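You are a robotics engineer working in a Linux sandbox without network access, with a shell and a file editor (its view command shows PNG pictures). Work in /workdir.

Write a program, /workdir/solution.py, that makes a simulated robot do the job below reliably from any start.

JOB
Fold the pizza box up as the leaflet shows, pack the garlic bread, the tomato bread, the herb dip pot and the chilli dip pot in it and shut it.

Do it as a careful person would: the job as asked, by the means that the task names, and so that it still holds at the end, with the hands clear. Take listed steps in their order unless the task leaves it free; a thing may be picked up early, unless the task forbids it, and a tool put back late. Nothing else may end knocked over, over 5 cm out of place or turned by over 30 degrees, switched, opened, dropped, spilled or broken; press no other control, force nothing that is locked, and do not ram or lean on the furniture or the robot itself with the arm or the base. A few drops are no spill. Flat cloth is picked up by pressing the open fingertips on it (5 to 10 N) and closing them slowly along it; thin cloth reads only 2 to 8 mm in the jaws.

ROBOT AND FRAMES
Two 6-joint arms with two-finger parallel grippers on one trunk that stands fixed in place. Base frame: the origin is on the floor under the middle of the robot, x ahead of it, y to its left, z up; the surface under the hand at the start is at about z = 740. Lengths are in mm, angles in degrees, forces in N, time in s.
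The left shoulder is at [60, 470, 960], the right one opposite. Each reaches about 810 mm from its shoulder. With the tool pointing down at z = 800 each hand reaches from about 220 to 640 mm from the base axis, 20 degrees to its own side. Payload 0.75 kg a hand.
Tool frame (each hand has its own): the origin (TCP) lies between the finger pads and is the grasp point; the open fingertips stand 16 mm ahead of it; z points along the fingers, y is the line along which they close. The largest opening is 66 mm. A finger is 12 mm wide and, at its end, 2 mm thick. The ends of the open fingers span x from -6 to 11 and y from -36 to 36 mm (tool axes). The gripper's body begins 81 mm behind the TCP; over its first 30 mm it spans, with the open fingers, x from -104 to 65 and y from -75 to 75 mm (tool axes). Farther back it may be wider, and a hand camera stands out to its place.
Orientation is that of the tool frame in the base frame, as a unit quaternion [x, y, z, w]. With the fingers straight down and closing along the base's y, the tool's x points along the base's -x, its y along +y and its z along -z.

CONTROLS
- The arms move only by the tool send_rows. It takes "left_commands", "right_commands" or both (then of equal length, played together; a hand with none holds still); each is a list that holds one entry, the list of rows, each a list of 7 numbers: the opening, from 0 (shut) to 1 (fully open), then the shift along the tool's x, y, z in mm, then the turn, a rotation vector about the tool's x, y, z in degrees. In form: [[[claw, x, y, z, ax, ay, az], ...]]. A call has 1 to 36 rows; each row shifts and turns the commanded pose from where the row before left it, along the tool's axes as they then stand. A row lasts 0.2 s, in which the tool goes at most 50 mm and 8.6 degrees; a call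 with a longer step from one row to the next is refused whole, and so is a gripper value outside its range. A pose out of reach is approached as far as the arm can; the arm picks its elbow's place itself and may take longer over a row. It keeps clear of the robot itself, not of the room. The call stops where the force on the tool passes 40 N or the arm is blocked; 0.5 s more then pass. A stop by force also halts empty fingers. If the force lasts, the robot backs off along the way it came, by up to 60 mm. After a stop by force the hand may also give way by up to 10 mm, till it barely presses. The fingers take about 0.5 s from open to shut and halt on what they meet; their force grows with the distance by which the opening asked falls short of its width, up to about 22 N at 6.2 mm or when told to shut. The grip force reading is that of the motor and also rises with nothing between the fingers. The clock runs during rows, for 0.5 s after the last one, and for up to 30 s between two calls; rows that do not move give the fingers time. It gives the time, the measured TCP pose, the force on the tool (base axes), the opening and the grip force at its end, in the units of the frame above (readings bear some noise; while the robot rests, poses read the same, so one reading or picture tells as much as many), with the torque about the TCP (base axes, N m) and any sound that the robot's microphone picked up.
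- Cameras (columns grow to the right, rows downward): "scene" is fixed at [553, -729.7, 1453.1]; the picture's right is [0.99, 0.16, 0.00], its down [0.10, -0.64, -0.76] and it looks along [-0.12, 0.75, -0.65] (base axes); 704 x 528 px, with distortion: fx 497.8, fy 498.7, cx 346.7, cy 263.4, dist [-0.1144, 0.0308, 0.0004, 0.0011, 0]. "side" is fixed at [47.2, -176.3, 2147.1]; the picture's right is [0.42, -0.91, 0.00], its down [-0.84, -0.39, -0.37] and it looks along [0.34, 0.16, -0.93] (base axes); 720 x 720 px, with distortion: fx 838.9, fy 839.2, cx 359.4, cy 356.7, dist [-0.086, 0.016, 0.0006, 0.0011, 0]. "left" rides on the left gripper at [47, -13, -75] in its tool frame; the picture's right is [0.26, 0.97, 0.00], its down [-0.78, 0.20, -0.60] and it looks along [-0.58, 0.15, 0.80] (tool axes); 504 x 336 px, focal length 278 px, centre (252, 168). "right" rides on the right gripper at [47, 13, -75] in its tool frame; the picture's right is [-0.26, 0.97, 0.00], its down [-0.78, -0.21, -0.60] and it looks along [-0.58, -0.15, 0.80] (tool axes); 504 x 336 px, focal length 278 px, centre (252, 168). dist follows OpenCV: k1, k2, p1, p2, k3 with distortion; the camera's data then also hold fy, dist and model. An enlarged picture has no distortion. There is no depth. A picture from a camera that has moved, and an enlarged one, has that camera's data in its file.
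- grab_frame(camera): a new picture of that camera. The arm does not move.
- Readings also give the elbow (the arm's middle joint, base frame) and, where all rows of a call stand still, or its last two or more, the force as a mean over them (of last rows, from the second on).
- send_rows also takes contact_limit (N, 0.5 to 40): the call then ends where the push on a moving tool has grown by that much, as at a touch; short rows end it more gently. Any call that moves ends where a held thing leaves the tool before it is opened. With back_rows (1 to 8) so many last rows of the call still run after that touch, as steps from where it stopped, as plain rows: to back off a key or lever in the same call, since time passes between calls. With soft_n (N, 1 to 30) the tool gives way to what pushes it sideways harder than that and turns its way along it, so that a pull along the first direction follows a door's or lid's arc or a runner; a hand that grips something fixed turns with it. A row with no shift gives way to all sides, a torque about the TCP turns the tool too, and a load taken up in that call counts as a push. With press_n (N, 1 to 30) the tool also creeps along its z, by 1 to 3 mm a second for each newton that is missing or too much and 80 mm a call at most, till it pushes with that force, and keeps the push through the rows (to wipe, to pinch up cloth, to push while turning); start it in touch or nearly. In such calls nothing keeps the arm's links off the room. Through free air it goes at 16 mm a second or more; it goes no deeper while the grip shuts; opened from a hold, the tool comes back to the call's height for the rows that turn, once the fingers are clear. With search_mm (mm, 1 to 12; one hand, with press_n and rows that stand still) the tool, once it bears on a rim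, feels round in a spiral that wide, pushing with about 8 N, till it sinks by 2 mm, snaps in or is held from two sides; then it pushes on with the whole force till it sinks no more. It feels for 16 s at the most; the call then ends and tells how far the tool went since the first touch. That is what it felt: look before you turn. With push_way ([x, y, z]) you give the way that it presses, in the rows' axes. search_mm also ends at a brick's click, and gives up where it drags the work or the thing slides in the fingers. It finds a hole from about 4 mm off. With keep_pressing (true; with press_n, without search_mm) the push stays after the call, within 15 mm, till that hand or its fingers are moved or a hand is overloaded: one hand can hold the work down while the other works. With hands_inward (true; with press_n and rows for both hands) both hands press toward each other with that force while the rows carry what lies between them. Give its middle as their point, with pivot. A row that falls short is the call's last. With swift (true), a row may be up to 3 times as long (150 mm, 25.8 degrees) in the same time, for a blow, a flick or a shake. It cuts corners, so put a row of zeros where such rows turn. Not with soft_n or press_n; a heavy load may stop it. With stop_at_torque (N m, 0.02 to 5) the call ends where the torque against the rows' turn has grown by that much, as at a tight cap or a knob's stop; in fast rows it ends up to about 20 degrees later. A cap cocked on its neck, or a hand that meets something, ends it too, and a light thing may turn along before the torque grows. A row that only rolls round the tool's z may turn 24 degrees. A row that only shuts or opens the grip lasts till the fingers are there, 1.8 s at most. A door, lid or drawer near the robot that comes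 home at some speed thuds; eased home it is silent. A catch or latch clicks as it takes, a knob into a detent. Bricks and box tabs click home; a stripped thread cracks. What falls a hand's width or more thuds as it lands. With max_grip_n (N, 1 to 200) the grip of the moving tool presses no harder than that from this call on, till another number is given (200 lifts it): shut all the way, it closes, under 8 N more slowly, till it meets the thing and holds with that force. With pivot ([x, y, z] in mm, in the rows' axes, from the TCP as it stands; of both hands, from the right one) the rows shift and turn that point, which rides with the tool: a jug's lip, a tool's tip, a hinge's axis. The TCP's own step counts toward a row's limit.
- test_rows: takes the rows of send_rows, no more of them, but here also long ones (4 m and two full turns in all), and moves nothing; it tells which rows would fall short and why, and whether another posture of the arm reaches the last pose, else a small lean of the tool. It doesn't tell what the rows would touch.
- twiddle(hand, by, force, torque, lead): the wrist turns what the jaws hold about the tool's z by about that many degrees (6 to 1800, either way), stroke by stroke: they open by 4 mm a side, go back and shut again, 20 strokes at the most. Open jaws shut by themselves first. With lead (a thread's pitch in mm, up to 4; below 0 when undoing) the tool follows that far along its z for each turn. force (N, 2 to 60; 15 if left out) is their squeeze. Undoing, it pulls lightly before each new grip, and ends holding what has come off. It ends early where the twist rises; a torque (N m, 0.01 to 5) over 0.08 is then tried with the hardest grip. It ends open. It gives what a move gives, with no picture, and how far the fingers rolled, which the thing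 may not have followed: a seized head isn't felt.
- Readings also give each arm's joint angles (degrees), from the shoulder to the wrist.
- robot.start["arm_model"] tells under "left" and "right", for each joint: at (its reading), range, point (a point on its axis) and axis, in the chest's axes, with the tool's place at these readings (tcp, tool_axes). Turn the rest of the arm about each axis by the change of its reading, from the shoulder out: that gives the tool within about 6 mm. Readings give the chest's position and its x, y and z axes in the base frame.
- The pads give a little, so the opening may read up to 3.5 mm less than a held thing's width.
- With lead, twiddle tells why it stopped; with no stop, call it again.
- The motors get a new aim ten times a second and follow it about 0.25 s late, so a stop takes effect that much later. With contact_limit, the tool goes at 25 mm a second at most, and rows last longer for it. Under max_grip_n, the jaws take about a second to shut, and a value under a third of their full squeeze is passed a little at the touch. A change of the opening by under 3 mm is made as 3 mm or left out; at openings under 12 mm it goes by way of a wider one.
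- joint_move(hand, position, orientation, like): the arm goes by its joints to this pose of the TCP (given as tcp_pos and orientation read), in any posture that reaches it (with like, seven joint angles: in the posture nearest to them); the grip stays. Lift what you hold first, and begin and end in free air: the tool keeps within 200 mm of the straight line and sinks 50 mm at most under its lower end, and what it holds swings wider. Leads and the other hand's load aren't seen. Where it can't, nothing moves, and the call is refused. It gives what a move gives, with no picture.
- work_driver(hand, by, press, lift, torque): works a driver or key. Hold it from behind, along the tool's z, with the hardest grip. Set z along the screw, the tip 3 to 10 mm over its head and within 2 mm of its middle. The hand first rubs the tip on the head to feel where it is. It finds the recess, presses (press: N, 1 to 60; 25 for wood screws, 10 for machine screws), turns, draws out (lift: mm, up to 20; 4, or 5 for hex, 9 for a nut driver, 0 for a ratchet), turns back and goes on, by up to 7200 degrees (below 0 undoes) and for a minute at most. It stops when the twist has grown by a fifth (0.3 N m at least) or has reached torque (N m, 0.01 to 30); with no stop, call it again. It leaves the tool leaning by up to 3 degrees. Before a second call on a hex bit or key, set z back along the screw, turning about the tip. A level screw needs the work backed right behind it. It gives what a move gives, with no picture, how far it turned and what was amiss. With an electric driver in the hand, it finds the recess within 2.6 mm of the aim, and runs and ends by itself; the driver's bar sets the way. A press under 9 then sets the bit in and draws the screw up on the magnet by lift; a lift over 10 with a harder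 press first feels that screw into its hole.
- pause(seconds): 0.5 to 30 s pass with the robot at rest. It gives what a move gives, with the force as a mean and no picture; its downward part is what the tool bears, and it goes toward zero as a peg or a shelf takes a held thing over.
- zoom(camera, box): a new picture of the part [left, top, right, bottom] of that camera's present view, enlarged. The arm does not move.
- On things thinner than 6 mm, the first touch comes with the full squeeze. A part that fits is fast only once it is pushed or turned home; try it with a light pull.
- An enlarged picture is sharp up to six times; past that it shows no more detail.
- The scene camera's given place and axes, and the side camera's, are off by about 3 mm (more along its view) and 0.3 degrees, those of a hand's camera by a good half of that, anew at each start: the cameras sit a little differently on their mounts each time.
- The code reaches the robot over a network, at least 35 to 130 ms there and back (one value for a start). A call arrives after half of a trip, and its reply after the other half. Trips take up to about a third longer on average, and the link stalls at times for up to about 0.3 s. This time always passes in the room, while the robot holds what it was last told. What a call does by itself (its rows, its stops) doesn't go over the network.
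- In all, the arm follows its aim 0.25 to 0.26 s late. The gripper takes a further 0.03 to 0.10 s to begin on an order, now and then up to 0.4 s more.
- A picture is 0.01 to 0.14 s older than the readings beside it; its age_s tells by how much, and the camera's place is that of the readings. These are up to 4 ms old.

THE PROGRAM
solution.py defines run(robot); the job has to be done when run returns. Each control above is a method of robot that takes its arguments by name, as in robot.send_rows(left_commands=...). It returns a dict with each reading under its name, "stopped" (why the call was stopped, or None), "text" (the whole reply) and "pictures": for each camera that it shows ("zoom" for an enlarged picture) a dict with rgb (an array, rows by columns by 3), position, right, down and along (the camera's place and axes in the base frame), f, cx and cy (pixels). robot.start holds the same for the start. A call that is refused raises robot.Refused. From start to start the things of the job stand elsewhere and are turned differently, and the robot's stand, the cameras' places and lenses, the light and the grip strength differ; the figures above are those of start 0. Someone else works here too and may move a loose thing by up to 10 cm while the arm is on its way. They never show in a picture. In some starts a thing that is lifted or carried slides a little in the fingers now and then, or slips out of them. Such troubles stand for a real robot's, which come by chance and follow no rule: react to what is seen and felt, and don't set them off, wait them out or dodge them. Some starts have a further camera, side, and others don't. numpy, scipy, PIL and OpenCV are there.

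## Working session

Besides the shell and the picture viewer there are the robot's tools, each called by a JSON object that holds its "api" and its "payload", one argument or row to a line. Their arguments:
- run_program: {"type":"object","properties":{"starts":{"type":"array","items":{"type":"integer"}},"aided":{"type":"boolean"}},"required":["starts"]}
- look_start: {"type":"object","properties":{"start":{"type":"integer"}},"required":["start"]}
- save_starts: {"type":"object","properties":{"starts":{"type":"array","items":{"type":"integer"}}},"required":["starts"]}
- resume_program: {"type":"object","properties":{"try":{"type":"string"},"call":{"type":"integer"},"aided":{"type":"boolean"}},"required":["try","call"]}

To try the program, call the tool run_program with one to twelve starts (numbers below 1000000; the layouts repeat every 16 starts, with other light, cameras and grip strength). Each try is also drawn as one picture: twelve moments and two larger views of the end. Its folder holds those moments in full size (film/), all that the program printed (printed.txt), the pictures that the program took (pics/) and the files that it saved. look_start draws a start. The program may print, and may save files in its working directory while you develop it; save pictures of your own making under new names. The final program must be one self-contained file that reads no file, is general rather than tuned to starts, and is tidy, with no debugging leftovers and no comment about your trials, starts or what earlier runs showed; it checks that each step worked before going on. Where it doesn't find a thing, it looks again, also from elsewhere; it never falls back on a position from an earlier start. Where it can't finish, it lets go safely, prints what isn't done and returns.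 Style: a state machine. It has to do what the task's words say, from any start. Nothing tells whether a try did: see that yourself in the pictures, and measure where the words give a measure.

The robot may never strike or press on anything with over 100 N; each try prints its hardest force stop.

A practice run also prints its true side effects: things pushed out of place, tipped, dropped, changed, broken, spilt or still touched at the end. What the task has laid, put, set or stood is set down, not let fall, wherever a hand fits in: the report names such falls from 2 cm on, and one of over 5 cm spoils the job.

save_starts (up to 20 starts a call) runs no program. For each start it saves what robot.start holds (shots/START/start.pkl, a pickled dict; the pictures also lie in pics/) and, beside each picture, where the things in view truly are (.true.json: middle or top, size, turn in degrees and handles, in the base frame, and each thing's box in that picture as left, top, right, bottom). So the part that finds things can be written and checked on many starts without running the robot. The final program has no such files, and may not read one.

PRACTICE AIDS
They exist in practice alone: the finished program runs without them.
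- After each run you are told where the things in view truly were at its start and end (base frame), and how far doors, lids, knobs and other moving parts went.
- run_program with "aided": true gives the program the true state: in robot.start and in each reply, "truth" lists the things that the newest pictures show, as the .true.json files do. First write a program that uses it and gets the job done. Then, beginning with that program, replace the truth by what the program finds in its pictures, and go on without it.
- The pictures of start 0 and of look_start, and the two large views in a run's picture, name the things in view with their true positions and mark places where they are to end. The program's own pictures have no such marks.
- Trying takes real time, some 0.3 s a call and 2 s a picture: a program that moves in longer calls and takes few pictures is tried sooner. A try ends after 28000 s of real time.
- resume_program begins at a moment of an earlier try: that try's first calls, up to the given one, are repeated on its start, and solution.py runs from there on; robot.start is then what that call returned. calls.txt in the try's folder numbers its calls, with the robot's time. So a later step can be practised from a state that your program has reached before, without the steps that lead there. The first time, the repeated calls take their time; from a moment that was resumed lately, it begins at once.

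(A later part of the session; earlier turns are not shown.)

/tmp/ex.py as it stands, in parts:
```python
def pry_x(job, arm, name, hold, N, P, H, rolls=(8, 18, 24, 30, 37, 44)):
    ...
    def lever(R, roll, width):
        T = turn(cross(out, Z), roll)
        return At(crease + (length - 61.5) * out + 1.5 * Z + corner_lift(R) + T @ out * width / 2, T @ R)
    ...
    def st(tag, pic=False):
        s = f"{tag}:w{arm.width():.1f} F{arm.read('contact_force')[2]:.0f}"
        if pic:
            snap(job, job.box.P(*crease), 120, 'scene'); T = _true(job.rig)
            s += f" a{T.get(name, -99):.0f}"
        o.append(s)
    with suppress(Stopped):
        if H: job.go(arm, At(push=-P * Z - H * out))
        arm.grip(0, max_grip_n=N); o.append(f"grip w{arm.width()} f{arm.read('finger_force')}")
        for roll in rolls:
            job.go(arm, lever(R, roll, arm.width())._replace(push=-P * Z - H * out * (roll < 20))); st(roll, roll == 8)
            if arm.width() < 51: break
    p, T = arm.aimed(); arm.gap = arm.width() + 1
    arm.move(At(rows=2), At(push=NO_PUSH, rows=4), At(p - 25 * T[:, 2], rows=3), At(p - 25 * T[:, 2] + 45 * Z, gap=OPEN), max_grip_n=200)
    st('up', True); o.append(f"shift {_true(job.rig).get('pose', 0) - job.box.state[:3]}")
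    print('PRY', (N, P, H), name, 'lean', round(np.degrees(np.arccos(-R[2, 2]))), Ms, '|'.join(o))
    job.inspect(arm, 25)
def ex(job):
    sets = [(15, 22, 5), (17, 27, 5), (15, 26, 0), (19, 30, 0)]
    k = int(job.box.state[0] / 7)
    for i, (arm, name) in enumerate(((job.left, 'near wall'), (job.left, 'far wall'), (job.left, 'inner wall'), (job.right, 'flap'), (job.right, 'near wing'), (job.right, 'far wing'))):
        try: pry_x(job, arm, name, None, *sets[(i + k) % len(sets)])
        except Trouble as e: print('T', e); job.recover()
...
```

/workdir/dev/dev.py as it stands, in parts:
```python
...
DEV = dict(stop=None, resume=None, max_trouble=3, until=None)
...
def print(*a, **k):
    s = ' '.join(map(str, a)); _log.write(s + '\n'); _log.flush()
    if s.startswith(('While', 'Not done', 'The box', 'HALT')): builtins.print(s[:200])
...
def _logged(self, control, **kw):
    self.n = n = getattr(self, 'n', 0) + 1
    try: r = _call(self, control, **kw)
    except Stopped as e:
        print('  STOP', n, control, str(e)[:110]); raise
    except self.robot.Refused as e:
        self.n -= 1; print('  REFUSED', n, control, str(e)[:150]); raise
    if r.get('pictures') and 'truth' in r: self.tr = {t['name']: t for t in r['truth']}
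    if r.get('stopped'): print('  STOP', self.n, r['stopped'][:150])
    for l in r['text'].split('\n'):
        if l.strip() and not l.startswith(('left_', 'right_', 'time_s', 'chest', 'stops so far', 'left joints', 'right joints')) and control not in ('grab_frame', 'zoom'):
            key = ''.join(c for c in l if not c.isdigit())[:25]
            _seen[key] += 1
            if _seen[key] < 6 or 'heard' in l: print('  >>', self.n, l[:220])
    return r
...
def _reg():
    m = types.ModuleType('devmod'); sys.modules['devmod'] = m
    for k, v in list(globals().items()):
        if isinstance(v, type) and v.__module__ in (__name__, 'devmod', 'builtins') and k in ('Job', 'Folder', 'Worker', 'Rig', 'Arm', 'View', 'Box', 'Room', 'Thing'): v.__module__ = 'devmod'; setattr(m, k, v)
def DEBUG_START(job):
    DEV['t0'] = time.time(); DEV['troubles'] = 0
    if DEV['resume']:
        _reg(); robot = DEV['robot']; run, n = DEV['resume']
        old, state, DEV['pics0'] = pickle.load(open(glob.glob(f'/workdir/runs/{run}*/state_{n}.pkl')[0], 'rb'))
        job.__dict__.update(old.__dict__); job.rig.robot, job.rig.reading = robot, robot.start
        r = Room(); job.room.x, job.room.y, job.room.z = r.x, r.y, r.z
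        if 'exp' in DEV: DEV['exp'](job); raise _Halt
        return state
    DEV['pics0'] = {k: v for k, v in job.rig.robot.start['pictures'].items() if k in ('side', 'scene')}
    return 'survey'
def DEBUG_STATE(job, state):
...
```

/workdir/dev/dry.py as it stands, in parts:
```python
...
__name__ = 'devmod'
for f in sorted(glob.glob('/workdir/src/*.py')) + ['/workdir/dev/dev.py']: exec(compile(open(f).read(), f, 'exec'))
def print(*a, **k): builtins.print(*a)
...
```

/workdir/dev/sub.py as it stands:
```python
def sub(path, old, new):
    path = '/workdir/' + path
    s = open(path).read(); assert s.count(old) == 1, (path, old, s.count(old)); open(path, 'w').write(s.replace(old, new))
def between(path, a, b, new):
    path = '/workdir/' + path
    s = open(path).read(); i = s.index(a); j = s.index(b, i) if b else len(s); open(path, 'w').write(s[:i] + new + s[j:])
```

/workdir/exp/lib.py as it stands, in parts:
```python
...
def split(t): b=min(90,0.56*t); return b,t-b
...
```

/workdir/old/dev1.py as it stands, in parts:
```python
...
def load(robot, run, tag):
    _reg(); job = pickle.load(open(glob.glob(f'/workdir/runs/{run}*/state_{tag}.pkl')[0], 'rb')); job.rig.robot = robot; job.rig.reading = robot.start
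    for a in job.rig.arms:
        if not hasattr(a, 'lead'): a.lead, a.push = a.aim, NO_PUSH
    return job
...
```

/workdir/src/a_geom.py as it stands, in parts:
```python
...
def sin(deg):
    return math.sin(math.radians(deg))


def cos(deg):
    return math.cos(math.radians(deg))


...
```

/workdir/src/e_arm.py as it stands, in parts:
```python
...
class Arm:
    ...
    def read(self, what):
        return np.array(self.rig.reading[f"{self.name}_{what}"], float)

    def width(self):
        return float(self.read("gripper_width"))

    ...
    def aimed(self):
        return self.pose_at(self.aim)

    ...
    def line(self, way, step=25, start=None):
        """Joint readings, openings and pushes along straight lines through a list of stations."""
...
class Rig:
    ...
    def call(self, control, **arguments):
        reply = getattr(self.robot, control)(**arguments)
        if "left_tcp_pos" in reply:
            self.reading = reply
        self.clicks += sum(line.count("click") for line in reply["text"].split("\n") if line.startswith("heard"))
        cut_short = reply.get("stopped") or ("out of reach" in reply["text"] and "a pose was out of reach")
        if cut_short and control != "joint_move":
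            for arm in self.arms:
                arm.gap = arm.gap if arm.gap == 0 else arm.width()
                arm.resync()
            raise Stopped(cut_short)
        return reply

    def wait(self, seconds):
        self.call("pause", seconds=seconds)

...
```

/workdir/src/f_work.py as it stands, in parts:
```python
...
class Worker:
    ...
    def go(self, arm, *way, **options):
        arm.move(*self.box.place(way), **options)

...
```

{"api": "run_program", "payload": {
  "starts": [1,2,5,8],
  "aided": true
}}

```text
start 1: the program ran to its end; ended at 392 s after 215 calls; force stops 1, the hardest at 44 N; side effects: none; picture: runs/086_start1/film.png
truly, at the start (base frame, mm): pizza box middle [366.0, 99.0, 741.0], turned 173.0 degrees; garlic bread middle [299.0, 477.0, 750.0], turned -86.0 degrees; pizza box inside top [366.0, 98.0, 743.0], turned 173.0 degrees; tomato bread middle [551.0, 505.0, 750.0], turned -66.0 degrees; herb dip pot middle [448.0, -315.0, 751.0], turned -81.0 degrees; chilli dip pot middle [648.0, -183.0, 751.0], turned -80.0 degrees; pizza box lid middle [337.0, -135.0, 741.0], turned to 0.0 degrees (shut 90.0, open 0.0); pizza box back wall middle [351.0, -20.0, 741.0], turned to -0.0 degrees (shut 90.0, open 0.0); pizza box right lid wing middle [232.0, -125.0, 741.0], turned to 0.0 degrees (shut 90.0, open 0.0); pizza box left lid wing middle [442.0, -151.0, 741.0], turned to 0.0 degrees (shut 90.0, open 0.0); pizza box right back ear middle [237.0, -6.0, 741.0], turned to 0.0 degrees (shut 90.0, open 0.0); pizza box left back ear middle [466.0, -34.0, 741.0], turned to 0.0 degrees (shut 90.0, open 0.0); pizza box inner wall middle [387.0, 273.0, 741.0], turned to 0.0 degrees (shut 90.0, open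 0.0); pizza box lid flap middle [324.0, -245.0, 741.0], turned to 0.0 degrees (shut 90.0, open 0.0); pizza box wall top middle [384.0, 247.0, 741.0], turned to -0.0 degrees (shut 90.0, open 0.0); pizza box front wall middle [380.0, 219.0, 741.0], turned to -0.0 degrees (shut 90.0, open 0.0)
truly, at the end (base frame, mm): pizza box middle [386.0, 127.0, 742.0], turned 177.0 degrees; garlic bread middle [299.0, 477.0, 750.0], turned -86.0 degrees; pizza box inside top [386.0, 125.0, 743.0], turned 177.0 degrees; tomato bread middle [551.0, 505.0, 750.0], turned -66.0 degrees; herb dip pot middle [448.0, -315.0, 751.0], turned -81.0 degrees; chilli dip pot middle [648.0, -183.0, 751.0], turned -80.0 degrees; pump barrel middle [355.0, -492.0, 794.0], turned -90.0 degrees; pump plunger middle [355.0, -438.0, 811.0], turned -90.0 degrees; pump barrel middle [355.0, -382.0, 794.0], turned -90.0 degrees; pump plunger middle [355.0, -548.0, 811.0], turned -90.0 degrees; pizza box inner wall middle [394.0, 301.0, 742.0], turned to -0.3 degrees (shut 90.0, open 0.0); pizza box wall top middle [393.0, 275.0, 742.0], turned to 1.1 degrees (shut 90.0, open 0.0); pizza box right front ear middle [276.0, 254.0, 743.0], turned to -0.0 degrees (shut 90.0, open 0.0); sauce jar middle [520.0, -545.0, 780.0], turned -93.0 degrees; pump lid middle [511.0, -416.0, 768.0], turned -86.0 degrees; pizza box front wall middle [391.0, 247.0, 741.0], turned to 0.0 degrees (shut 90.0, open 0.0)
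truly, parts that move: pizza box lid turns from 90 (shut) to 0 (open) degrees: 0 at the start, 0 to 0.1 on the way, 0 at the end; pizza box back wall turns from 90 (shut) to 0 (open) degrees: -0 at the start, -0.2 to 0.1 on the way, -0 at the end; pizza box right lid wing turns from 90 (shut) to 0 (open) degrees: 0 at the start, 0 to 4.8 on the way, 0.6 at the end; pizza box left lid wing turns from 90 (shut) to 0 (open) degrees: 0 at the start, 0 to 16.8 on the way, 3.6 at the end; pizza box right back ear turns from 90 (shut) to 0 (open) degrees: 0 at the start, 0 to 0.1 on the way, 0 at the end; pizza box left back ear turns from 90 (shut) to 0 (open) degrees: 0 at the start, 0 to 0.1 on the way, -0 at the end; pizza box inner wall turns from 90 (shut) to 0 (open) degrees: 0 at the start, -0.4 to 15.7 on the way, -0.3 at the end; pizza box lid flap turns from 90 (shut) to 0 (open) degrees: 0 at the start, 0 to 28.7 on the way, 10.7 at the end
HALT

start 2: the program ran to its end; ended at 401 s after 223 calls; force stops 3, the hardest at 45 N; side effects: none; picture: runs/086_start2/film.png
truly, at the start (base frame, mm): pizza box middle [411.0, 154.0, 741.0], turned 159.0 degrees; garlic bread middle [466.0, 466.0, 750.0], turned -105.0 degrees; pizza box inside top [410.0, 153.0, 743.0], turned 159.0 degrees; tomato bread middle [671.0, 419.0, 750.0], turned -102.0 degrees; herb dip pot middle [401.0, -296.0, 751.0], turned -76.0 degrees; chilli dip pot middle [588.0, -284.0, 751.0], turned -108.0 degrees; pizza box wall top middle [463.0, 293.0, 741.0], turned to 0.0 degrees (shut 90.0, open 0.0); pizza box inner wall middle [472.0, 318.0, 741.0], turned to 0.0 degrees (shut 90.0, open 0.0); pizza box front wall middle [453.0, 267.0, 741.0], turned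 to -0.0 degrees (shut 90.0, open 0.0); pizza box right front ear middle [346.0, 309.0, 741.0], turned to -0.0 degrees (shut 90.0, open 0.0); pizza box lid middle [328.0, -67.0, 741.0], turned to 0.0 degrees (shut 90.0, open 0.0); pizza box left front ear middle [562.0, 228.0, 741.0], turned to -0.0 degrees (shut 90.0, open 0.0); pizza box back wall middle [369.0, 41.0, 741.0], turned to -0.0 degrees (shut 90.0, open 0.0); pizza box left lid wing middle [426.0, -107.0, 741.0], turned to 0.0 degrees (shut 90.0, open 0.0); pizza box right lid wing middle [228.0, -33.0, 741.0], turned to 0.0 degrees (shut 90.0, open 0.0); pizza box left back ear middle [477.0, 1.0, 741.0], turned to 0.0 degrees (shut 90.0, open 0.0)
truly, at the end (base frame, mm): pizza box middle [375.0, 138.0, 742.0], turned 175.0 degrees; garlic bread middle [466.0, 466.0, 750.0], turned -105.0 degrees; pizza box inside top [375.0, 137.0, 743.0], turned 175.0 degrees; tomato bread middle [671.0, 419.0, 750.0], turned -102.0 degrees; herb dip pot middle [401.0, -296.0, 751.0], turned -76.0 degrees; chilli dip pot middle [588.0, -284.0, 751.0], turned -108.0 degrees; pizza box lid flap middle [346.0, -207.0, 746.0], turned to 14.6 degrees (shut 90.0, open 0.0); pump barrel middle [355.0, -382.0, 794.0], turned -90.0 degrees; pizza box lid middle [355.0, -97.0, 741.0], turned to 0.2 degrees (shut 90.0, open 0.0); pizza box right lid wing middle [249.0, -91.0, 742.0], turned to 0.9 degrees (shut 90.0, open 0.0); pizza box left lid wing middle [460.0, -109.0, 747.0], turned to 16.3 degrees (shut 90.0, open 0.0); pump plunger middle [355.0, -438.0, 811.0], turned -90.0 degrees; pizza box inner wall middle [389.0, 313.0, 742.0], turned to -0.1 degrees (shut 90.0, open 0.0); pump barrel middle [355.0, -492.0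, 794.0], turned -90.0 degrees; pizza box back wall middle [365.0, 18.0, 742.0], turned to -0.2 degrees (shut 90.0, open 0.0); pizza box right front ear middle [270.0, 270.0, 747.0], turned to 0.0 degrees (shut 90.0, open 0.0)
truly, parts that move: pizza box wall top turns from 90 (shut) to 0 (open) degrees: 0 at the start, 0 to 13 on the way, 0.3 at the end; pizza box inner wall turns from 90 (shut) to 0 (open) degrees: 0 at the start, -0.1 to 13 on the way, -0.1 at the end; pizza box front wall turns from 90 (shut) to 0 (open) degrees: -0 at the start, -0.2 to 0.2 on the way, -0 at the end; pizza box right front ear turns from 90 (shut) to 0 (open) degrees: -0 at the start, -0 to -0 on the way, 0 at the end; pizza box lid turns from 90 (shut) to 0 (open) degrees: 0 at the start, 0 to 0.2 on the way, 0.2 at the end; pizza box left front ear turns from 90 (shut) to 0 (open) degrees: -0 at the start, -0 to 0.2 on the way, 0.2 at the end; pizza box back wall turns from 90 (shut) to 0 (open) degrees: -0 at the start, -0.3 to 0.1 on the way, -0.2 at the end; pizza box left lid wing turns from 90 (shut) to 0 (open) degrees: 0 at the start, 0 to 32.1 on the way, 16.3 at the end
HALT

start 5: the program ran to its end; ended at 375 s after 214 calls; force stops 2, the hardest at 44 N; side effects: none; picture: runs/086_start5/film.png
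truly, at the start (base frame, mm): pizza box middle [481.0, 116.0, 741.0], turned -179.0 degrees; garlic bread middle [457.0, 434.0, 750.0], turned -86.0 degrees; pizza box inside top [481.0, 114.0, 743.0], turned -179.0 degrees; tomato bread middle [592.0, 399.0, 750.0], turned -94.0 degrees; herb dip pot middle [540.0, -309.0, 751.0], turned -72.0 degrees; chilli dip pot middle [693.0, -250.0, 751.0], turned -72.0 degrees; pizza box right back ear middle [368.0, -7.0, 741.0], turned to 0.0 degrees (shut 90.0, open 0.0); pizza box right lid wing middle [380.0, -126.0, 741.0], turned to 0.0 degrees (shut 90.0, open 0.0); pizza box back wall middle [483.0, -5.0, 741.0], turned to -0.0 degrees (shut 90.0, open 0.0); pizza box lid middle [486.0, -120.0, 741.0], turned to 0.0 degrees (shut 90.0, open 0.0); pizza box right front ear middle [363.0, 236.0, 741.0], turned to -0.0 degrees (shut 90.0, open 0.0); pizza box right side middle [365.0, 114.0, 741.0], turned to 0.0 degrees (shut 90.0, open 0.0); pizza box front wall middle [479.0, 237.0, 741.0], turned to -0.0 degrees (shut 90.0, open 0.0); pizza box wall top middle [478.0, 264.0, 741.0], turned to -0.0 degrees (shut 90.0, open 0.0); pizza box inner wall middle [478.0, 291.0, 741.0], turned to 0.0 degrees (shut 90.0, open 0.0); pizza box lid flap middle [488.0, -231.0, 741.0], turned to 0.0 degrees (shut 90.0, open 0.0)
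truly, at the end (base frame, mm): pizza box middle [415.0, 113.0, 742.0], turned -179.0 degrees; garlic bread middle [457.0, 434.0, 750.0], turned -86.0 degrees; pizza box inside top [415.0, 111.0, 743.0], turned -179.0 degrees; tomato bread middle [592.0, 399.0, 750.0], turned -94.0 degrees; herb dip pot middle [540.0, -309.0, 751.0], turned -72.0 degrees; chilli dip pot middle [693.0, -250.0, 751.0], turned -72.0 degrees; pizza box lid flap middle [424.0, -234.0, 745.0], turned to 9.7 degrees (shut 90.0, open 0.0); pump barrel middle [455.0, -382.0, 794.0], turned -90.0 degrees; pizza box lid middle [421.0, -123.0, 741.0], turned to 0.0 degrees (shut 90.0, open 0.0); pump plunger middle [455.0, -438.0, 811.0], turned -90.0 degrees; pizza box right lid wing middle [315.0, -129.0, 746.0], turned to 13.2 degrees (shut 90.0, open 0.0); pizza box left lid wing middle [525.0, -124.0, 748.0], turned to 20.6 degrees (shut 90.0, open 0.0); pump barrel middle [455.0, -492.0, 794.0], turned -90.0 degrees; pizza box back wall middle [418.0, -8.0, 742.0], turned to -0.0 degrees (shut 90.0, open 0.0); pizza box inner wall middle [410.0, 288.0, 743.0], turned to 2.3 degrees (shut 90.0, open 0.0); pizza box right back ear middle [303.0, -10.0, 745.0], turned to 0.1 degrees (shut 90.0, open 0.0)
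truly, parts that move: pizza box right back ear turns from 90 (shut) to 0 (open) degrees: 0 at the start, 0 to 0.3 on the way, 0.1 at the end; pizza box right lid wing turns from 90 (shut) to 0 (open) degrees: 0 at the start, 0 to 33.4 on the way, 13.2 at the end; pizza box back wall turns from 90 (shut) to 0 (open) degrees: -0 at the start, -0.1 to 0.1 on the way, -0 at the end; pizza box lid turns from 90 (shut) to 0 (open) degrees: 0 at the start, 0 to 0.1 on the way, 0 at the end; pizza box right front ear turns from 90 (shut) to 0 (open) degrees: -0 at the start, -0 to -0 on the way, 0 at the end; pizza box right side turns from 90 (shut) to 0 (open) degrees: 0 at the start, 0 to 30.6 on the way, 8.4 at the end; pizza box front wall turns from 90 (shut) to 0 (open) degrees: -0 at the start, -0.3 to 0.7 on the way, -0 at the end; pizza box wall top turns from 90 (shut) to 0 (open) degrees: -0 at the start, -0 to 13 on the way, 0.6 at the end
HALT

start 8: the program ran to its end; ended at 363 s after 203 calls; force stops 2, the hardest at 46 N; side effects: none; picture: runs/086_start8/film.png
truly, at the start (base frame, mm): pizza box middle [446.0, 170.0, 741.0], turned -176.0 degrees; garlic bread middle [613.0, 402.0, 750.0], turned -90.0 degrees; pizza box inside top [446.0, 169.0, 743.0], turned -176.0 degrees; tomato bread middle [649.0, 506.0, 750.0], turned -90.0 degrees; herb dip pot middle [519.0, -301.0, 751.0], turned -71.0 degrees; chilli dip pot middle [684.0, -240.0, 751.0], turned -134.0 degrees; pizza box front wall middle [437.0, 291.0, 741.0], turned to -0.0 degrees (shut 90.0, open 0.0); pizza box right front ear middle [321.0, 284.0, 741.0], turned to -0.0 degrees (shut 90.0, open 0.0); pizza box wall top middle [434.0, 318.0, 741.0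], turned to -0.0 degrees (shut 90.0, open 0.0); pizza box right side middle [330.0, 162.0, 741.0], turned to 0.0 degrees (shut 90.0, open 0.0); pizza box inner wall middle [432.0, 345.0, 741.0], turned to 0.0 degrees (shut 90.0, open 0.0); pizza box left front ear middle [552.0, 301.0, 741.0], turned to -0.0 degrees (shut 90.0, open 0.0); pizza box right lid wing middle [358.0, -76.0, 741.0], turned to 0.0 degrees (shut 90.0, open 0.0); pizza box left side middle [561.0, 179.0, 741.0], turned to 0.0 degrees (shut 90.0, open 0.0); pizza box right back ear middle [340.0, 42.0, 741.0], turned to 0.0 degrees (shut 90.0, open 0.0); pizza box back wall middle [455.0, 50.0, 741.0], turned to -0.0 degrees (shut 90.0, open 0.0)
truly, at the end (base frame, mm): pizza box middle [414.0, 116.0, 742.0], turned -180.0 degrees; garlic bread middle [613.0, 402.0, 750.0], turned -90.0 degrees; pizza box inside top [414.0, 115.0, 743.0], turned -180.0 degrees; tomato bread middle [649.0, 506.0, 750.0], turned -90.0 degrees; herb dip pot middle [519.0, -301.0, 751.0], turned -71.0 degrees; chilli dip pot middle [684.0, -240.0, 751.0], turned -134.0 degrees; pizza box lid flap middle [416.0, -231.0, 743.0], turned to 4.6 degrees (shut 90.0, open 0.0); pump barrel middle [455.0, -382.0, 794.0], turned -90.0 degrees; pizza box lid middle [415.0, -120.0, 741.0], turned to 0.0 degrees (shut 90.0, open 0.0); pizza box right lid wing middle [310.0, -124.0, 745.0], turned to 11.2 degrees (shut 90.0, open 0.0); pump plunger middle [455.0, -438.0, 811.0], turned -90.0 degrees; pizza box left lid wing middle [520.0, -122.0, 747.0], turned to 18.3 degrees (shut 90.0, open 0.0); pump barrel middle [455.0, -492.0, 794.0], turned -90.0 degrees; pizza box back wall middle [415.0, -4.0, 742.0], turned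 to -0.0 degrees (shut 90.0, open 0.0); pizza box right back ear middle [300.0, -4.0, 745.0], turned to 0.0 degrees (shut 90.0, open 0.0); pizza box inner wall middle [413.0, 292.0, 742.0], turned to 0.1 degrees (shut 90.0, open 0.0)
truly, parts that move: pizza box front wall turns from 90 (shut) to 0 (open) degrees: -0 at the start, -0.2 to 0.5 on the way, 0 at the end; pizza box right front ear turns from 90 (shut) to 0 (open) degrees: -0 at the start, -0 to -0 on the way, -0 at the end; pizza box wall top turns from 90 (shut) to 0 (open) degrees: -0 at the start, -0 to 14.1 on the way, 0.8 at the end; pizza box right side turns from 90 (shut) to 0 (open) degrees: 0 at the start, 0 to 26 on the way, 7.9 at the end; pizza box inner wall turns from 90 (shut) to 0 (open) degrees: 0 at the start, -0.1 to 15.9 on the way, 0.1 at the end; pizza box left front ear turns from 90 (shut) to 0 (open) degrees: -0 at the start, -0 to 0.1 on the way, 0.1 at the end; pizza box right lid wing turns from 90 (shut) to 0 (open) degrees: 0 at the start, 0 to 30.1 on the way, 11.2 at the end; pizza box left side turns from 90 (shut) to 0 (open) degrees: 0 at the start, 0 to 33.2 on the way, 10.5 at the end
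HALT
```

```bash
cd /workdir && cat runs/086_*/log.txt | grep "^PRY" | sort | cut -c1-230;  cat runs/086_*/log.txt | grep ">>\|STOP\|^T\|astray" | cut -c1-260 | head -30
```

```text
PRY (15, 22, 5) far wall lean 0 [0.7, 0.8, 0.7, 0.5, -1.0] grip w60.5 f12.9|8:w59.9 F26 a13|18:w30.8 F31|up:w65.7 F-4 a2|shift [ 9.6 -1.7  0.3]
PRY (15, 22, 5) far wall lean 0 [0.8, 0.8, -0.4] grip w57.8 f15.5|8:w57.5 F24 a13|18:w56.4 F26|24:w54.4 F25|30:w18.4 F22|up:w65.6 F-4 a10|shift [4.  5.1 0.7]
PRY (15, 22, 5) far wing lean 0 [0.8, 0.8, 0.8, -0.8] grip w58.1 f15.8|8:w57.5 F26 a16|18:w55.8 F27|24:w54.1 F26|30:w13.9 F20|up:w66.0 F-4 a18|shift [ 3.9  4.4 -0.4]
PRY (15, 22, 5) inner wall lean 0 [0.8, 0.8, 0.4, -0.9] grip w58.9 f12.8|8:w58.1 F23 a7|18:w57.4 F24|up:w66.1 F-3 a-0|shift [-0.4 -4.8 -0.3]
PRY (15, 22, 5) near wall lean 0 [-0.5] grip w61.2 f13.0|8:w60.1 F23 a16|18:w53.0 F23|24:w45.2 F26|up:w65.9 F-4 a8|shift [ 9.6  6.1 -0.9]
PRY (15, 22, 5) near wing lean 0 [-0.5] grip w60.1 f12.4|8:w58.9 F21 a19|18:w52.6 F27|24:w37.1 F24|up:w65.5 F-3 a13|shift [7.1 7.5 1.4]
PRY (15, 26, 0) flap lean 0 [0.7, 0.7, 0.6, -0.2, -0.8] grip w59.5 f12.4|8:w58.5 F25 a15|18:w36.7 F20|up:w66.0 F-2 a4|shift [-1.1 -1.7  0.1]
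PRY (15, 26, 0) inner wall lean 0 [0.9, 0.9, -0.5] grip w57.3 f12.6|8:w56.6 F27 a7|18:w56.2 F27|24:w48.8 F26|up:w65.9 F-4 a2|shift [6.  4.5 0.2]
PRY (15, 26, 0) near wall lean 0 [0.9, 0.8, 0.6, -1.1] grip w59.3 f12.4|8:w58.5 F30 a13|18:w57.4 F31|24:w56.6 F30|30:w14.1 F15|up:w65.7 F-3 a12|shift [-14.1   4.2   0.4]
PRY (15, 26, 0) near wing lean 0 [0.9, 0.8, 0.5, 0.3, -0.9] grip w61.2 f12.5|8:w60.0 F22 a16|18:w29.6 F18|up:w66.1 F-3 a1|shift [-7.1 -4.3 -0.7]
PRY (17, 27, 5) far wall lean 0 [1.0, 1.0, 0.8, -1.1] grip w60.5 f15.3|8:w59.7 F31 a14|18:w58.9 F33|up:w65.5 F-4 a11|shift [2.7 5.4 0.3]
PRY (17, 27, 5) far wing lean 0 [0.8, 0.9, 0.9, 0.9, -0.7] grip w63.2 f16.5|8:w62.0 F33 a16|18:w60.1 F35|24:w58.5 F35|30:w36.7 F21|up:w65.9 F-3 a21|shift [-0.3  5.6 -2.1]
PRY (17, 27, 5) inner wall lean 0 [0.8, 0.9, 0.7, -0.3, -0.9] grip w60.2 f15.8|8:w59.8 F25 a6|18:w54.1 F24|24:w50.0 F27|up:w66.0 F-3 a-0|shift [ 2.2  3.1 -0.6]
PRY (19, 30, 0) far wing lean 0 [1.0, 1.0, 1.1, 0.2, -1.3] grip w61.9 f19.5|8:w61.2 F34 a16|18:w59.3 F38|24:w41.4 F23|up:w66.1 F-3 a16|shift [-2.5  1.  -1.9]
PRY (19, 30, 0) near wall lean 0 [0.8, 0.8, 0.8, 0.7, -1.0] grip w60.7 f19.5|8:w60.1 F27 a12|18:w32.6 F22|up:w65.7 F-3 a3|shift [-6.1  0.7  0.7]
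PRY (19, 30, 0) near wing lean 0 [0.8, 0.9, 0.8, 0.4, -1.1] grip w59.2 f19.6|8:w55.6 F24 a0|18:w7.0 F19|up:w66.1 F-3 a1|shift [-8.6 -8.6 -1.5]
  STOP 131 send_rows stopped in row 2 (left hand): the force on the tool passed its limit at 44 N (the readings are from after the 
T stopped in row 2 (left hand): the force on the tool passed its limit at 44 N (the readings are from after the stop); the commanded pose is now the measured one
  STOP 159 send_rows a pose was out of reach
T a pose was out of reach
  STOP 203 send_rows a pose was out of reach
T a pose was out of reach
  STOP 101 send_rows stopped in row 6 (left hand): the force on the tool passed its limit at 44 N (the readings are from after the 
T stopped in row 6 (left hand): the force on the tool passed its limit at 44 N (the readings are from after the stop); the commanded pose is now the measured one
  STOP 130 send_rows stopped in row 2 (left hand): the force on the tool passed its limit at 40 N (the readings are from after the 
  STOP 170 send_rows stopped in row 2 (right hand): the force on the tool passed its limit at 45 N (the readings are from after the
T stopped in row 2 (right hand): the force on the tool passed its limit at 45 N (the readings are from after the stop); the commanded pose is now the measured one
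  STOP 111 send_rows stopped in row 2 (left hand): the force on the tool passed its limit at 40 N (the readings are from after the 
  STOP 161 send_rows stopped in row 2 (right hand): the force on the tool passed its limit at 44 N (the readings are from after the
T stopped in row 2 (right hand): the force on the tool passed its limit at 44 N (the readings are from after the stop); the commanded pose is now the measured one
  STOP 72 send_rows stopped in row 2 (left hand): the force on the tool passed its limit at 46 N (the readings are from after the 
T stopped in row 2 (left hand): the force on the tool passed its limit at 46 N (the readings are from after the stop); the commanded pose is now the measured one
  STOP 169 send_rows stopped in row 2 (right hand): the force on the tool passed its limit at 45 N (the readings are from after the
T stopped in row 2 (right hand): the force on the tool passed its limit at 45 N (the readings are from after the stop); the commanded pose is now the measured one
```

```bash
cd /workdir && python3 - <<'E'
exec(open('dev/sub.py').read())
sub('dev/dev.py', '''        _reg(); robot = DEV['robot']; run, n = DEV['resume']
''', '''        _reg(); robot = DEV['robot']
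        if isinstance(DEV['resume'], list):
            def far(c):
                r = pickle.load(open(glob.glob(f'/workdir/runs/{c[0]}*/state_{c[1]}.pkl')[0], 'rb'))[0].rig.reading
                return abs(r['time_s'] - robot.start['time_s']) + sum(np.abs(np.subtract(r[k], robot.start[k])).sum() for k in ('left_tcp_pos', 'right_tcp_pos'))
            DEV['resume'] = min(DEV['resume'], key=far)
        run, n = DEV['resume']; print('resume', run, n)
''')
sub('src/e_arm.py', '''        cut_short = reply.get("stopped") or ("out of reach" in reply["text"] and "a pose was out of reach")
''', '''        cut_short = reply.get("stopped") or "".join(line for line in lines if "out of reach" in line)
''')
sub('src/e_arm.py', '''        self.clicks += sum(line.count("click") for line in reply["text"].split("\\n") if line.startswith("heard"))
''', '''        lines = reply["text"].split("\\n")
        self.clicks += sum(line.count("click") for line in lines if line.startswith("heard"))
''')
sub('dev/dev.py', "str(e)[:110]); raise", "str(e)[:250].replace('(the readings are from after the stop); the commanded pose is now the measured one', '')); raise")
s=open('exp/x3.py').read()
i=s.index("        for roll in rolls:"); j=s.index("    p, T = arm.aimed()")
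s=s[:i]+'''        d = arm.width() - length
        job.go(arm, *(lever(R, roll, d * cos(roll) + math.sqrt(length**2 - (d * sin(roll))**2))._replace(push=-P * Z - H * out * (roll < 20)) for roll in rolls)); st(rolls[-1], True)
        job.rig.wait(2); st('held')
'''+s[j:]
s=s.replace("sets = [(15, 22, 5), (17, 27, 5), (15, 26, 0), (19, 30, 0)]","sets = [(15, 21, 4, np.arange(3.5, 40, 5.9)), (13, 21, 4, np.arange(3.5, 40, 5.9))]").replace("(N, P, H), name","(N, P, H, int(rolls[-1])), name")
open('exp/x3.py','w').write(s)
E
(cat exp/x3.py; echo "DEV['exp']=ex; snap=lambda *a:None; _true=lambda r:{}; Worker.inspect=lambda *a:None; Arm.width=lambda s:60") > /tmp/ex.py; EXTRA=/tmp/ex.py python3 dev/dry.py 082_start1 60 2>&1 | tail -2 | cut -c1-200
./build.sh dev "$(cat exp/x3.py)
DEV.update(exp=ex, resume=[('072_start3',60),('082_start1',60),('082_start2',60),('082_start8',60)])" && echo ok
```

```text
PRY (15, 21, 4, 38) far wing lean 0 [0.0, 0.0, 0.0, 0.0, 0.0, 0.0, 0.0] grip w60 f[0. 0. 0.]|38.900000000000006:w60.0 F0 a-99|held:w60.0 F0|up:w60.0 F0 a-99|shift [-395. -125.    0.]
HALT
ok
```

{"api": "resume_program", "payload": {
  "try": "072_start3",
  "call": 60,
  "aided": true
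}}

```text
start 3: the program ran to its end; ended at 353 s after 143 calls; force stops 1, the hardest at 40 N; side effects: none; picture: runs/087_start3/film.png
truly, at the start (base frame, mm): pizza box middle [485.0, 182.0, 741.0], turned -176.0 degrees; garlic bread middle [350.0, 481.0, 750.0], turned -114.0 degrees; pizza box inside top [486.0, 181.0, 743.0], turned -176.0 degrees; tomato bread middle [637.0, 473.0, 750.0], turned -93.0 degrees; herb dip pot middle [395.0, -296.0, 751.0], turned -83.0 degrees; chilli dip pot middle [642.0, -185.0, 751.0], turned -112.0 degrees; pizza box right lid wing middle [396.0, -64.0, 741.0], turned to 0.0 degrees (shut 90.0, open 0.0); pizza box right back ear middle [378.0, 54.0, 741.0], turned to 0.0 degrees (shut 90.0, open 0.0); pizza box lid middle [502.0, -54.0, 741.0], turned to 0.0 degrees (shut 90.0, open 0.0); pizza box lid flap middle [509.0, -164.0, 741.0], turned to 0.0 degrees (shut 90.0, open 0.0); pizza box back wall middle [494.0, 62.0, 741.0], turned to -0.0 degrees (shut 90.0, open 0.0); pizza box right front ear middle [362.0, 296.0, 741.0], turned to -0.0 degrees (shut 90.0, open 0.0); pizza box right side middle [370.0, 174.0, 741.0], turned to 0.0 degrees (shut 90.0, open 0.0); pizza box left lid wing middle [607.0, -49.0, 741.0], turned to 0.0 degrees (shut 90.0, open 0.0); pizza box front wall middle [477.0, 303.0, 741.0], turned to -0.0 degrees (shut 90.0, open 0.0); pizza box wall top middle [475.0, 330.0, 741.0], turned to -0.0 degrees (shut 90.0, open 0.0)
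truly, at the end (base frame, mm): pizza box middle [373.0, 155.0, 741.0], turned -180.0 degrees; garlic bread middle [350.0, 481.0, 750.0], turned -114.0 degrees; pizza box inside top [373.0, 153.0, 743.0], turned -180.0 degrees; tomato bread middle [637.0, 473.0, 750.0], turned -93.0 degrees; herb dip pot middle [395.0, -296.0, 751.0], turned -83.0 degrees; chilli dip pot middle [642.0, -185.0, 751.0], turned -112.0 degrees; pizza box lid flap middle [376.0, -190.0, 750.0], turned to 26.2 degrees (shut 90.0, open 0.0); pump barrel middle [405.0, -382.0, 794.0], turned -90.0 degrees; pizza box lid middle [375.0, -81.0, 741.0], turned to -0.0 degrees (shut 90.0, open 0.0); pizza box right lid wing middle [272.0, -85.0, 751.0], turned to 28.8 degrees (shut 90.0, open 0.0); pizza box left lid wing middle [479.0, -84.0, 750.0], turned to 26.2 degrees (shut 90.0, open 0.0); pump plunger middle [405.0, -438.0, 811.0], turned -90.0 degrees; pizza box inner wall middle [372.0, 330.0, 748.0], turned to 7.3 degrees (shut 90.0, open 0.0); pizza box wall top middle [372.0, 303.0, 742.0], turned to 6.3 degrees (shut 90.0, open 0.0); pizza box right front ear middle [258.0, 277.0, 748.0], turned to 0.0 degrees (shut 90.0, open 0.0); pizza box back wall middle [374.0, 34.0, 741.0], turned to 0.0 degrees (shut 90.0, open 0.0)
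truly, parts that move: pizza box right lid wing turns from 90 (shut) to 0 (open) degrees: 0 at the start, 0 to 61.4 on the way, 28.8 at the end; pizza box right back ear turns from 90 (shut) to 0 (open) degrees: 0 at the start, 0 to 0.1 on the way, 0 at the end; pizza box lid turns from 90 (shut) to 0 (open) degrees: 0 at the start, 0 to 0.1 on the way, -0 at the end; pizza box lid flap turns from 90 (shut) to 0 (open) degrees: 0 at the start, 0 to 45.4 on the way, 26.2 at the end; pizza box back wall turns from 90 (shut) to 0 (open) degrees: -0 at the start, -0.1 to 0.2 on the way, 0 at the end; pizza box right front ear turns from 90 (shut) to 0 (open) degrees: -0 at the start, -0 to -0 on the way, 0 at the end; pizza box right side turns from 90 (shut) to 0 (open) degrees: 0 at the start, 0 to 15.2 on the way, 15.2 at the end; pizza box left lid wing turns from 90 (shut) to 0 (open) degrees: 0 at the start, 0 to 42.4 on the way, 26.2 at the end
HALT
```

{"api": "resume_program", "payload": {
  "try": "082_start1",
  "call": 60,
  "aided": true
}}

```text
start 1: the program ran to its end; ended at 344 s after 127 calls; force stops 0; side effects: none; picture: runs/088_start1/film.png
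truly, at the start (base frame, mm): pizza box middle [366.0, 99.0, 741.0], turned 173.0 degrees; garlic bread middle [299.0, 477.0, 750.0], turned -86.0 degrees; pizza box inside top [366.0, 98.0, 743.0], turned 173.0 degrees; tomato bread middle [551.0, 505.0, 750.0], turned -66.0 degrees; herb dip pot middle [448.0, -315.0, 751.0], turned -81.0 degrees; chilli dip pot middle [648.0, -183.0, 751.0], turned -80.0 degrees; pizza box lid middle [337.0, -135.0, 741.0], turned to 0.0 degrees (shut 90.0, open 0.0); pizza box back wall middle [351.0, -20.0, 741.0], turned to -0.0 degrees (shut 90.0, open 0.0); pizza box right lid wing middle [232.0, -125.0, 741.0], turned to 0.0 degrees (shut 90.0, open 0.0); pizza box left lid wing middle [442.0, -151.0, 741.0], turned to 0.0 degrees (shut 90.0, open 0.0); pizza box right back ear middle [237.0, -6.0, 741.0], turned to 0.0 degrees (shut 90.0, open 0.0); pizza box left back ear middle [466.0, -34.0, 741.0], turned to 0.0 degrees (shut 90.0, open 0.0); pizza box inner wall middle [387.0, 273.0, 741.0], turned to 0.0 degrees (shut 90.0, open 0.0); pizza box lid flap middle [324.0, -245.0, 741.0], turned to 0.0 degrees (shut 90.0, open 0.0); pizza box wall top middle [384.0, 247.0, 741.0], turned to -0.0 degrees (shut 90.0, open 0.0); pizza box front wall middle [380.0, 219.0, 741.0], turned to -0.0 degrees (shut 90.0, open 0.0)
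truly, at the end (base frame, mm): pizza box middle [391.0, 121.0, 742.0], turned 178.0 degrees; garlic bread middle [299.0, 477.0, 750.0], turned -86.0 degrees; pizza box inside top [391.0, 119.0, 743.0], turned 178.0 degrees; tomato bread middle [551.0, 505.0, 750.0], turned -66.0 degrees; herb dip pot middle [448.0, -315.0, 751.0], turned -81.0 degrees; chilli dip pot middle [648.0, -183.0, 751.0], turned -80.0 degrees; pizza box lid flap middle [382.0, -225.0, 749.0], turned to 21.4 degrees (shut 90.0, open 0.0); pump barrel middle [355.0, -382.0, 794.0], turned -90.0 degrees; pizza box lid middle [385.0, -116.0, 741.0], turned to 0.0 degrees (shut 90.0, open 0.0); pizza box right lid wing middle [279.0, -116.0, 742.0], turned to 0.5 degrees (shut 90.0, open 0.0); pump plunger middle [355.0, -438.0, 811.0], turned -90.0 degrees; pizza box left lid wing middle [491.0, -122.0, 742.0], turned to 0.4 degrees (shut 90.0, open 0.0); pump barrel middle [355.0, -492.0, 794.0], turned -90.0 degrees; pizza box back wall middle [388.0, 0.0, 742.0], turned to -0.0 degrees (shut 90.0, open 0.0); pizza box inner wall middle [396.0, 295.0, 747.0], turned to 4.0 degrees (shut 90.0, open 0.0); pump lid middle [511.0, -416.0, 768.0], turned -86.0 degrees
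truly, parts that move: pizza box lid turns from 90 (shut) to 0 (open) degrees: 0 at the start, 0 to 0.2 on the way, 0 at the end; pizza box back wall turns from 90 (shut) to 0 (open) degrees: -0 at the start, -0.1 to 0.1 on the way, -0 at the end; pizza box right lid wing turns from 90 (shut) to 0 (open) degrees: 0 at the start, 0 to 0.5 on the way, 0.5 at the end; pizza box left lid wing turns from 90 (shut) to 0 (open) degrees: 0 at the start, 0 to 0.5 on the way, 0.4 at the end; pizza box right back ear turns from 90 (shut) to 0 (open) degrees: 0 at the start, 0 to 0.2 on the way, 0.2 at the end; pizza box left back ear turns from 90 (shut) to 0 (open) degrees: 0 at the start, 0 to 0.1 on the way, 0 at the end; pizza box inner wall turns from 90 (shut) to 0 (open) degrees: 0 at the start, 0 to 18.9 on the way, 4 at the end; pizza box lid flap turns from 90 (shut) to 0 (open) degrees: 0 at the start, 0 to 45.9 on the way, 21.4 at the end
HALT
```

```bash
cd /workdir && cat runs/08[78]_*/log.txt | grep "^PRY" | sort | sed 's/38.900000000000006//' | cut -c1-230;  cat runs/08[78]_*/log.txt | grep ">>\|STOP\|astray" | cut -c1-300 | head -30
```

```text
PRY (13, 21, 4, 38) inner wall lean 0 [0.7, 0.8, 0.6, 0.5, -0.5] grip w59.0 f12.6|:w48.6 F19 a18|held:w48.4 F19|up:w65.9 F-3 a4|shift [ 4.3 -5.1  0. ]
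PRY (13, 21, 4, 38) inner wall lean 0 [0.8, 0.8, 0.8, 0.1, -0.9] grip w61.6 f11.4|:w51.1 F22 a22|held:w48.3 F21|up:w66.1 F-2 a7|shift [-1.6 -7.6 -0. ]
PRY (13, 21, 4, 38) near wall lean 0 [0.6, 0.8, 0.6, -0.3, -0.9] grip w59.8 f13.1|:w25.4 F7 a0|held:w0.0 F2|up:w65.9 F-3 a0|shift [-9.6  5.5  0.2]
PRY (13, 21, 4, 38) near wall lean 0 [0.8, 0.7, 0.4, -0.3, -0.9] grip w59.8 f12.4|:w40.9 F17 a15|held:w0.0 F3|up:w66.1 F-3 a15|shift [-17.6   2.3   0.9]
PRY (13, 21, 4, 38) near wing lean 0 [-0.8] grip w58.8 f12.8|:w45.8 F25 a60|held:w36.4 F22|up:w65.8 F-3 a29|shift [-0.1  0.3  0.7]
PRY (13, 21, 4, 38) near wing lean 0 [0.8, 0.8, 0.7, 0.2, -0.8] grip w58.7 f12.3|:w29.3 F8 a0|held:w0.0 F3|up:w66.1 F-3 a0|shift [-1.8 -7.8 -1.5]
PRY (15, 21, 4, 38) far wall lean 0 [0.7, 0.8, 0.7, 0.6, -1.0] grip w60.2 f16.0|:w18.2 F20 a12|up:w65.8 F-3 a12|shift [ 6.5 -1.4 -0.4]
PRY (15, 21, 4, 38) far wall lean 0 [0.7, 0.8, 0.8, 0.2, -0.9] grip w57.2 f12.5|:w20.9 F18 a2|held:w0.0 F11|up:w66.1 F-4 a2|shift [13.3  0.4 -0.4]
PRY (15, 21, 4, 38) far wing lean 0 [0.7, 0.7, 0.7, -0.5] grip w60.2 f15.5|:w36.4 F20 a42|held:w36.4 F19|up:w65.8 F-4 a26|shift [-8.2 -2.2 -2.3]
PRY (15, 21, 4, 38) far wing lean 0 [0.7, 0.7, 0.7, 0.0, -1.0] grip w61.0 f12.6|:w0.5 F10 a0|held:w0.5 F10|up:w66.1 F-4 a0|shift [ 8.7 -4.7 -0.1]
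PRY (15, 21, 4, 38) flap lean 0 [0.6, 0.6, 0.4, 0.5, -0.8] grip w62.3 f15.8|:w38.1 F19 a45|held:w36.0 F20|up:w66.1 F-3 a26|shift [-2.5  8.2  0.4]
PRY (15, 21, 4, 38) flap lean 0 [0.7, 0.6, 0.6, -0.5] grip w60.1 f12.3|:w41.4 F18 a23|held:w0.0 F6|up:w66.1 F-4 a21|shift [ 4.6 -4.6 -0. ]
  STOP 110 pause stopped (left hand): the force on the tool passed its limit at 40 N 
```

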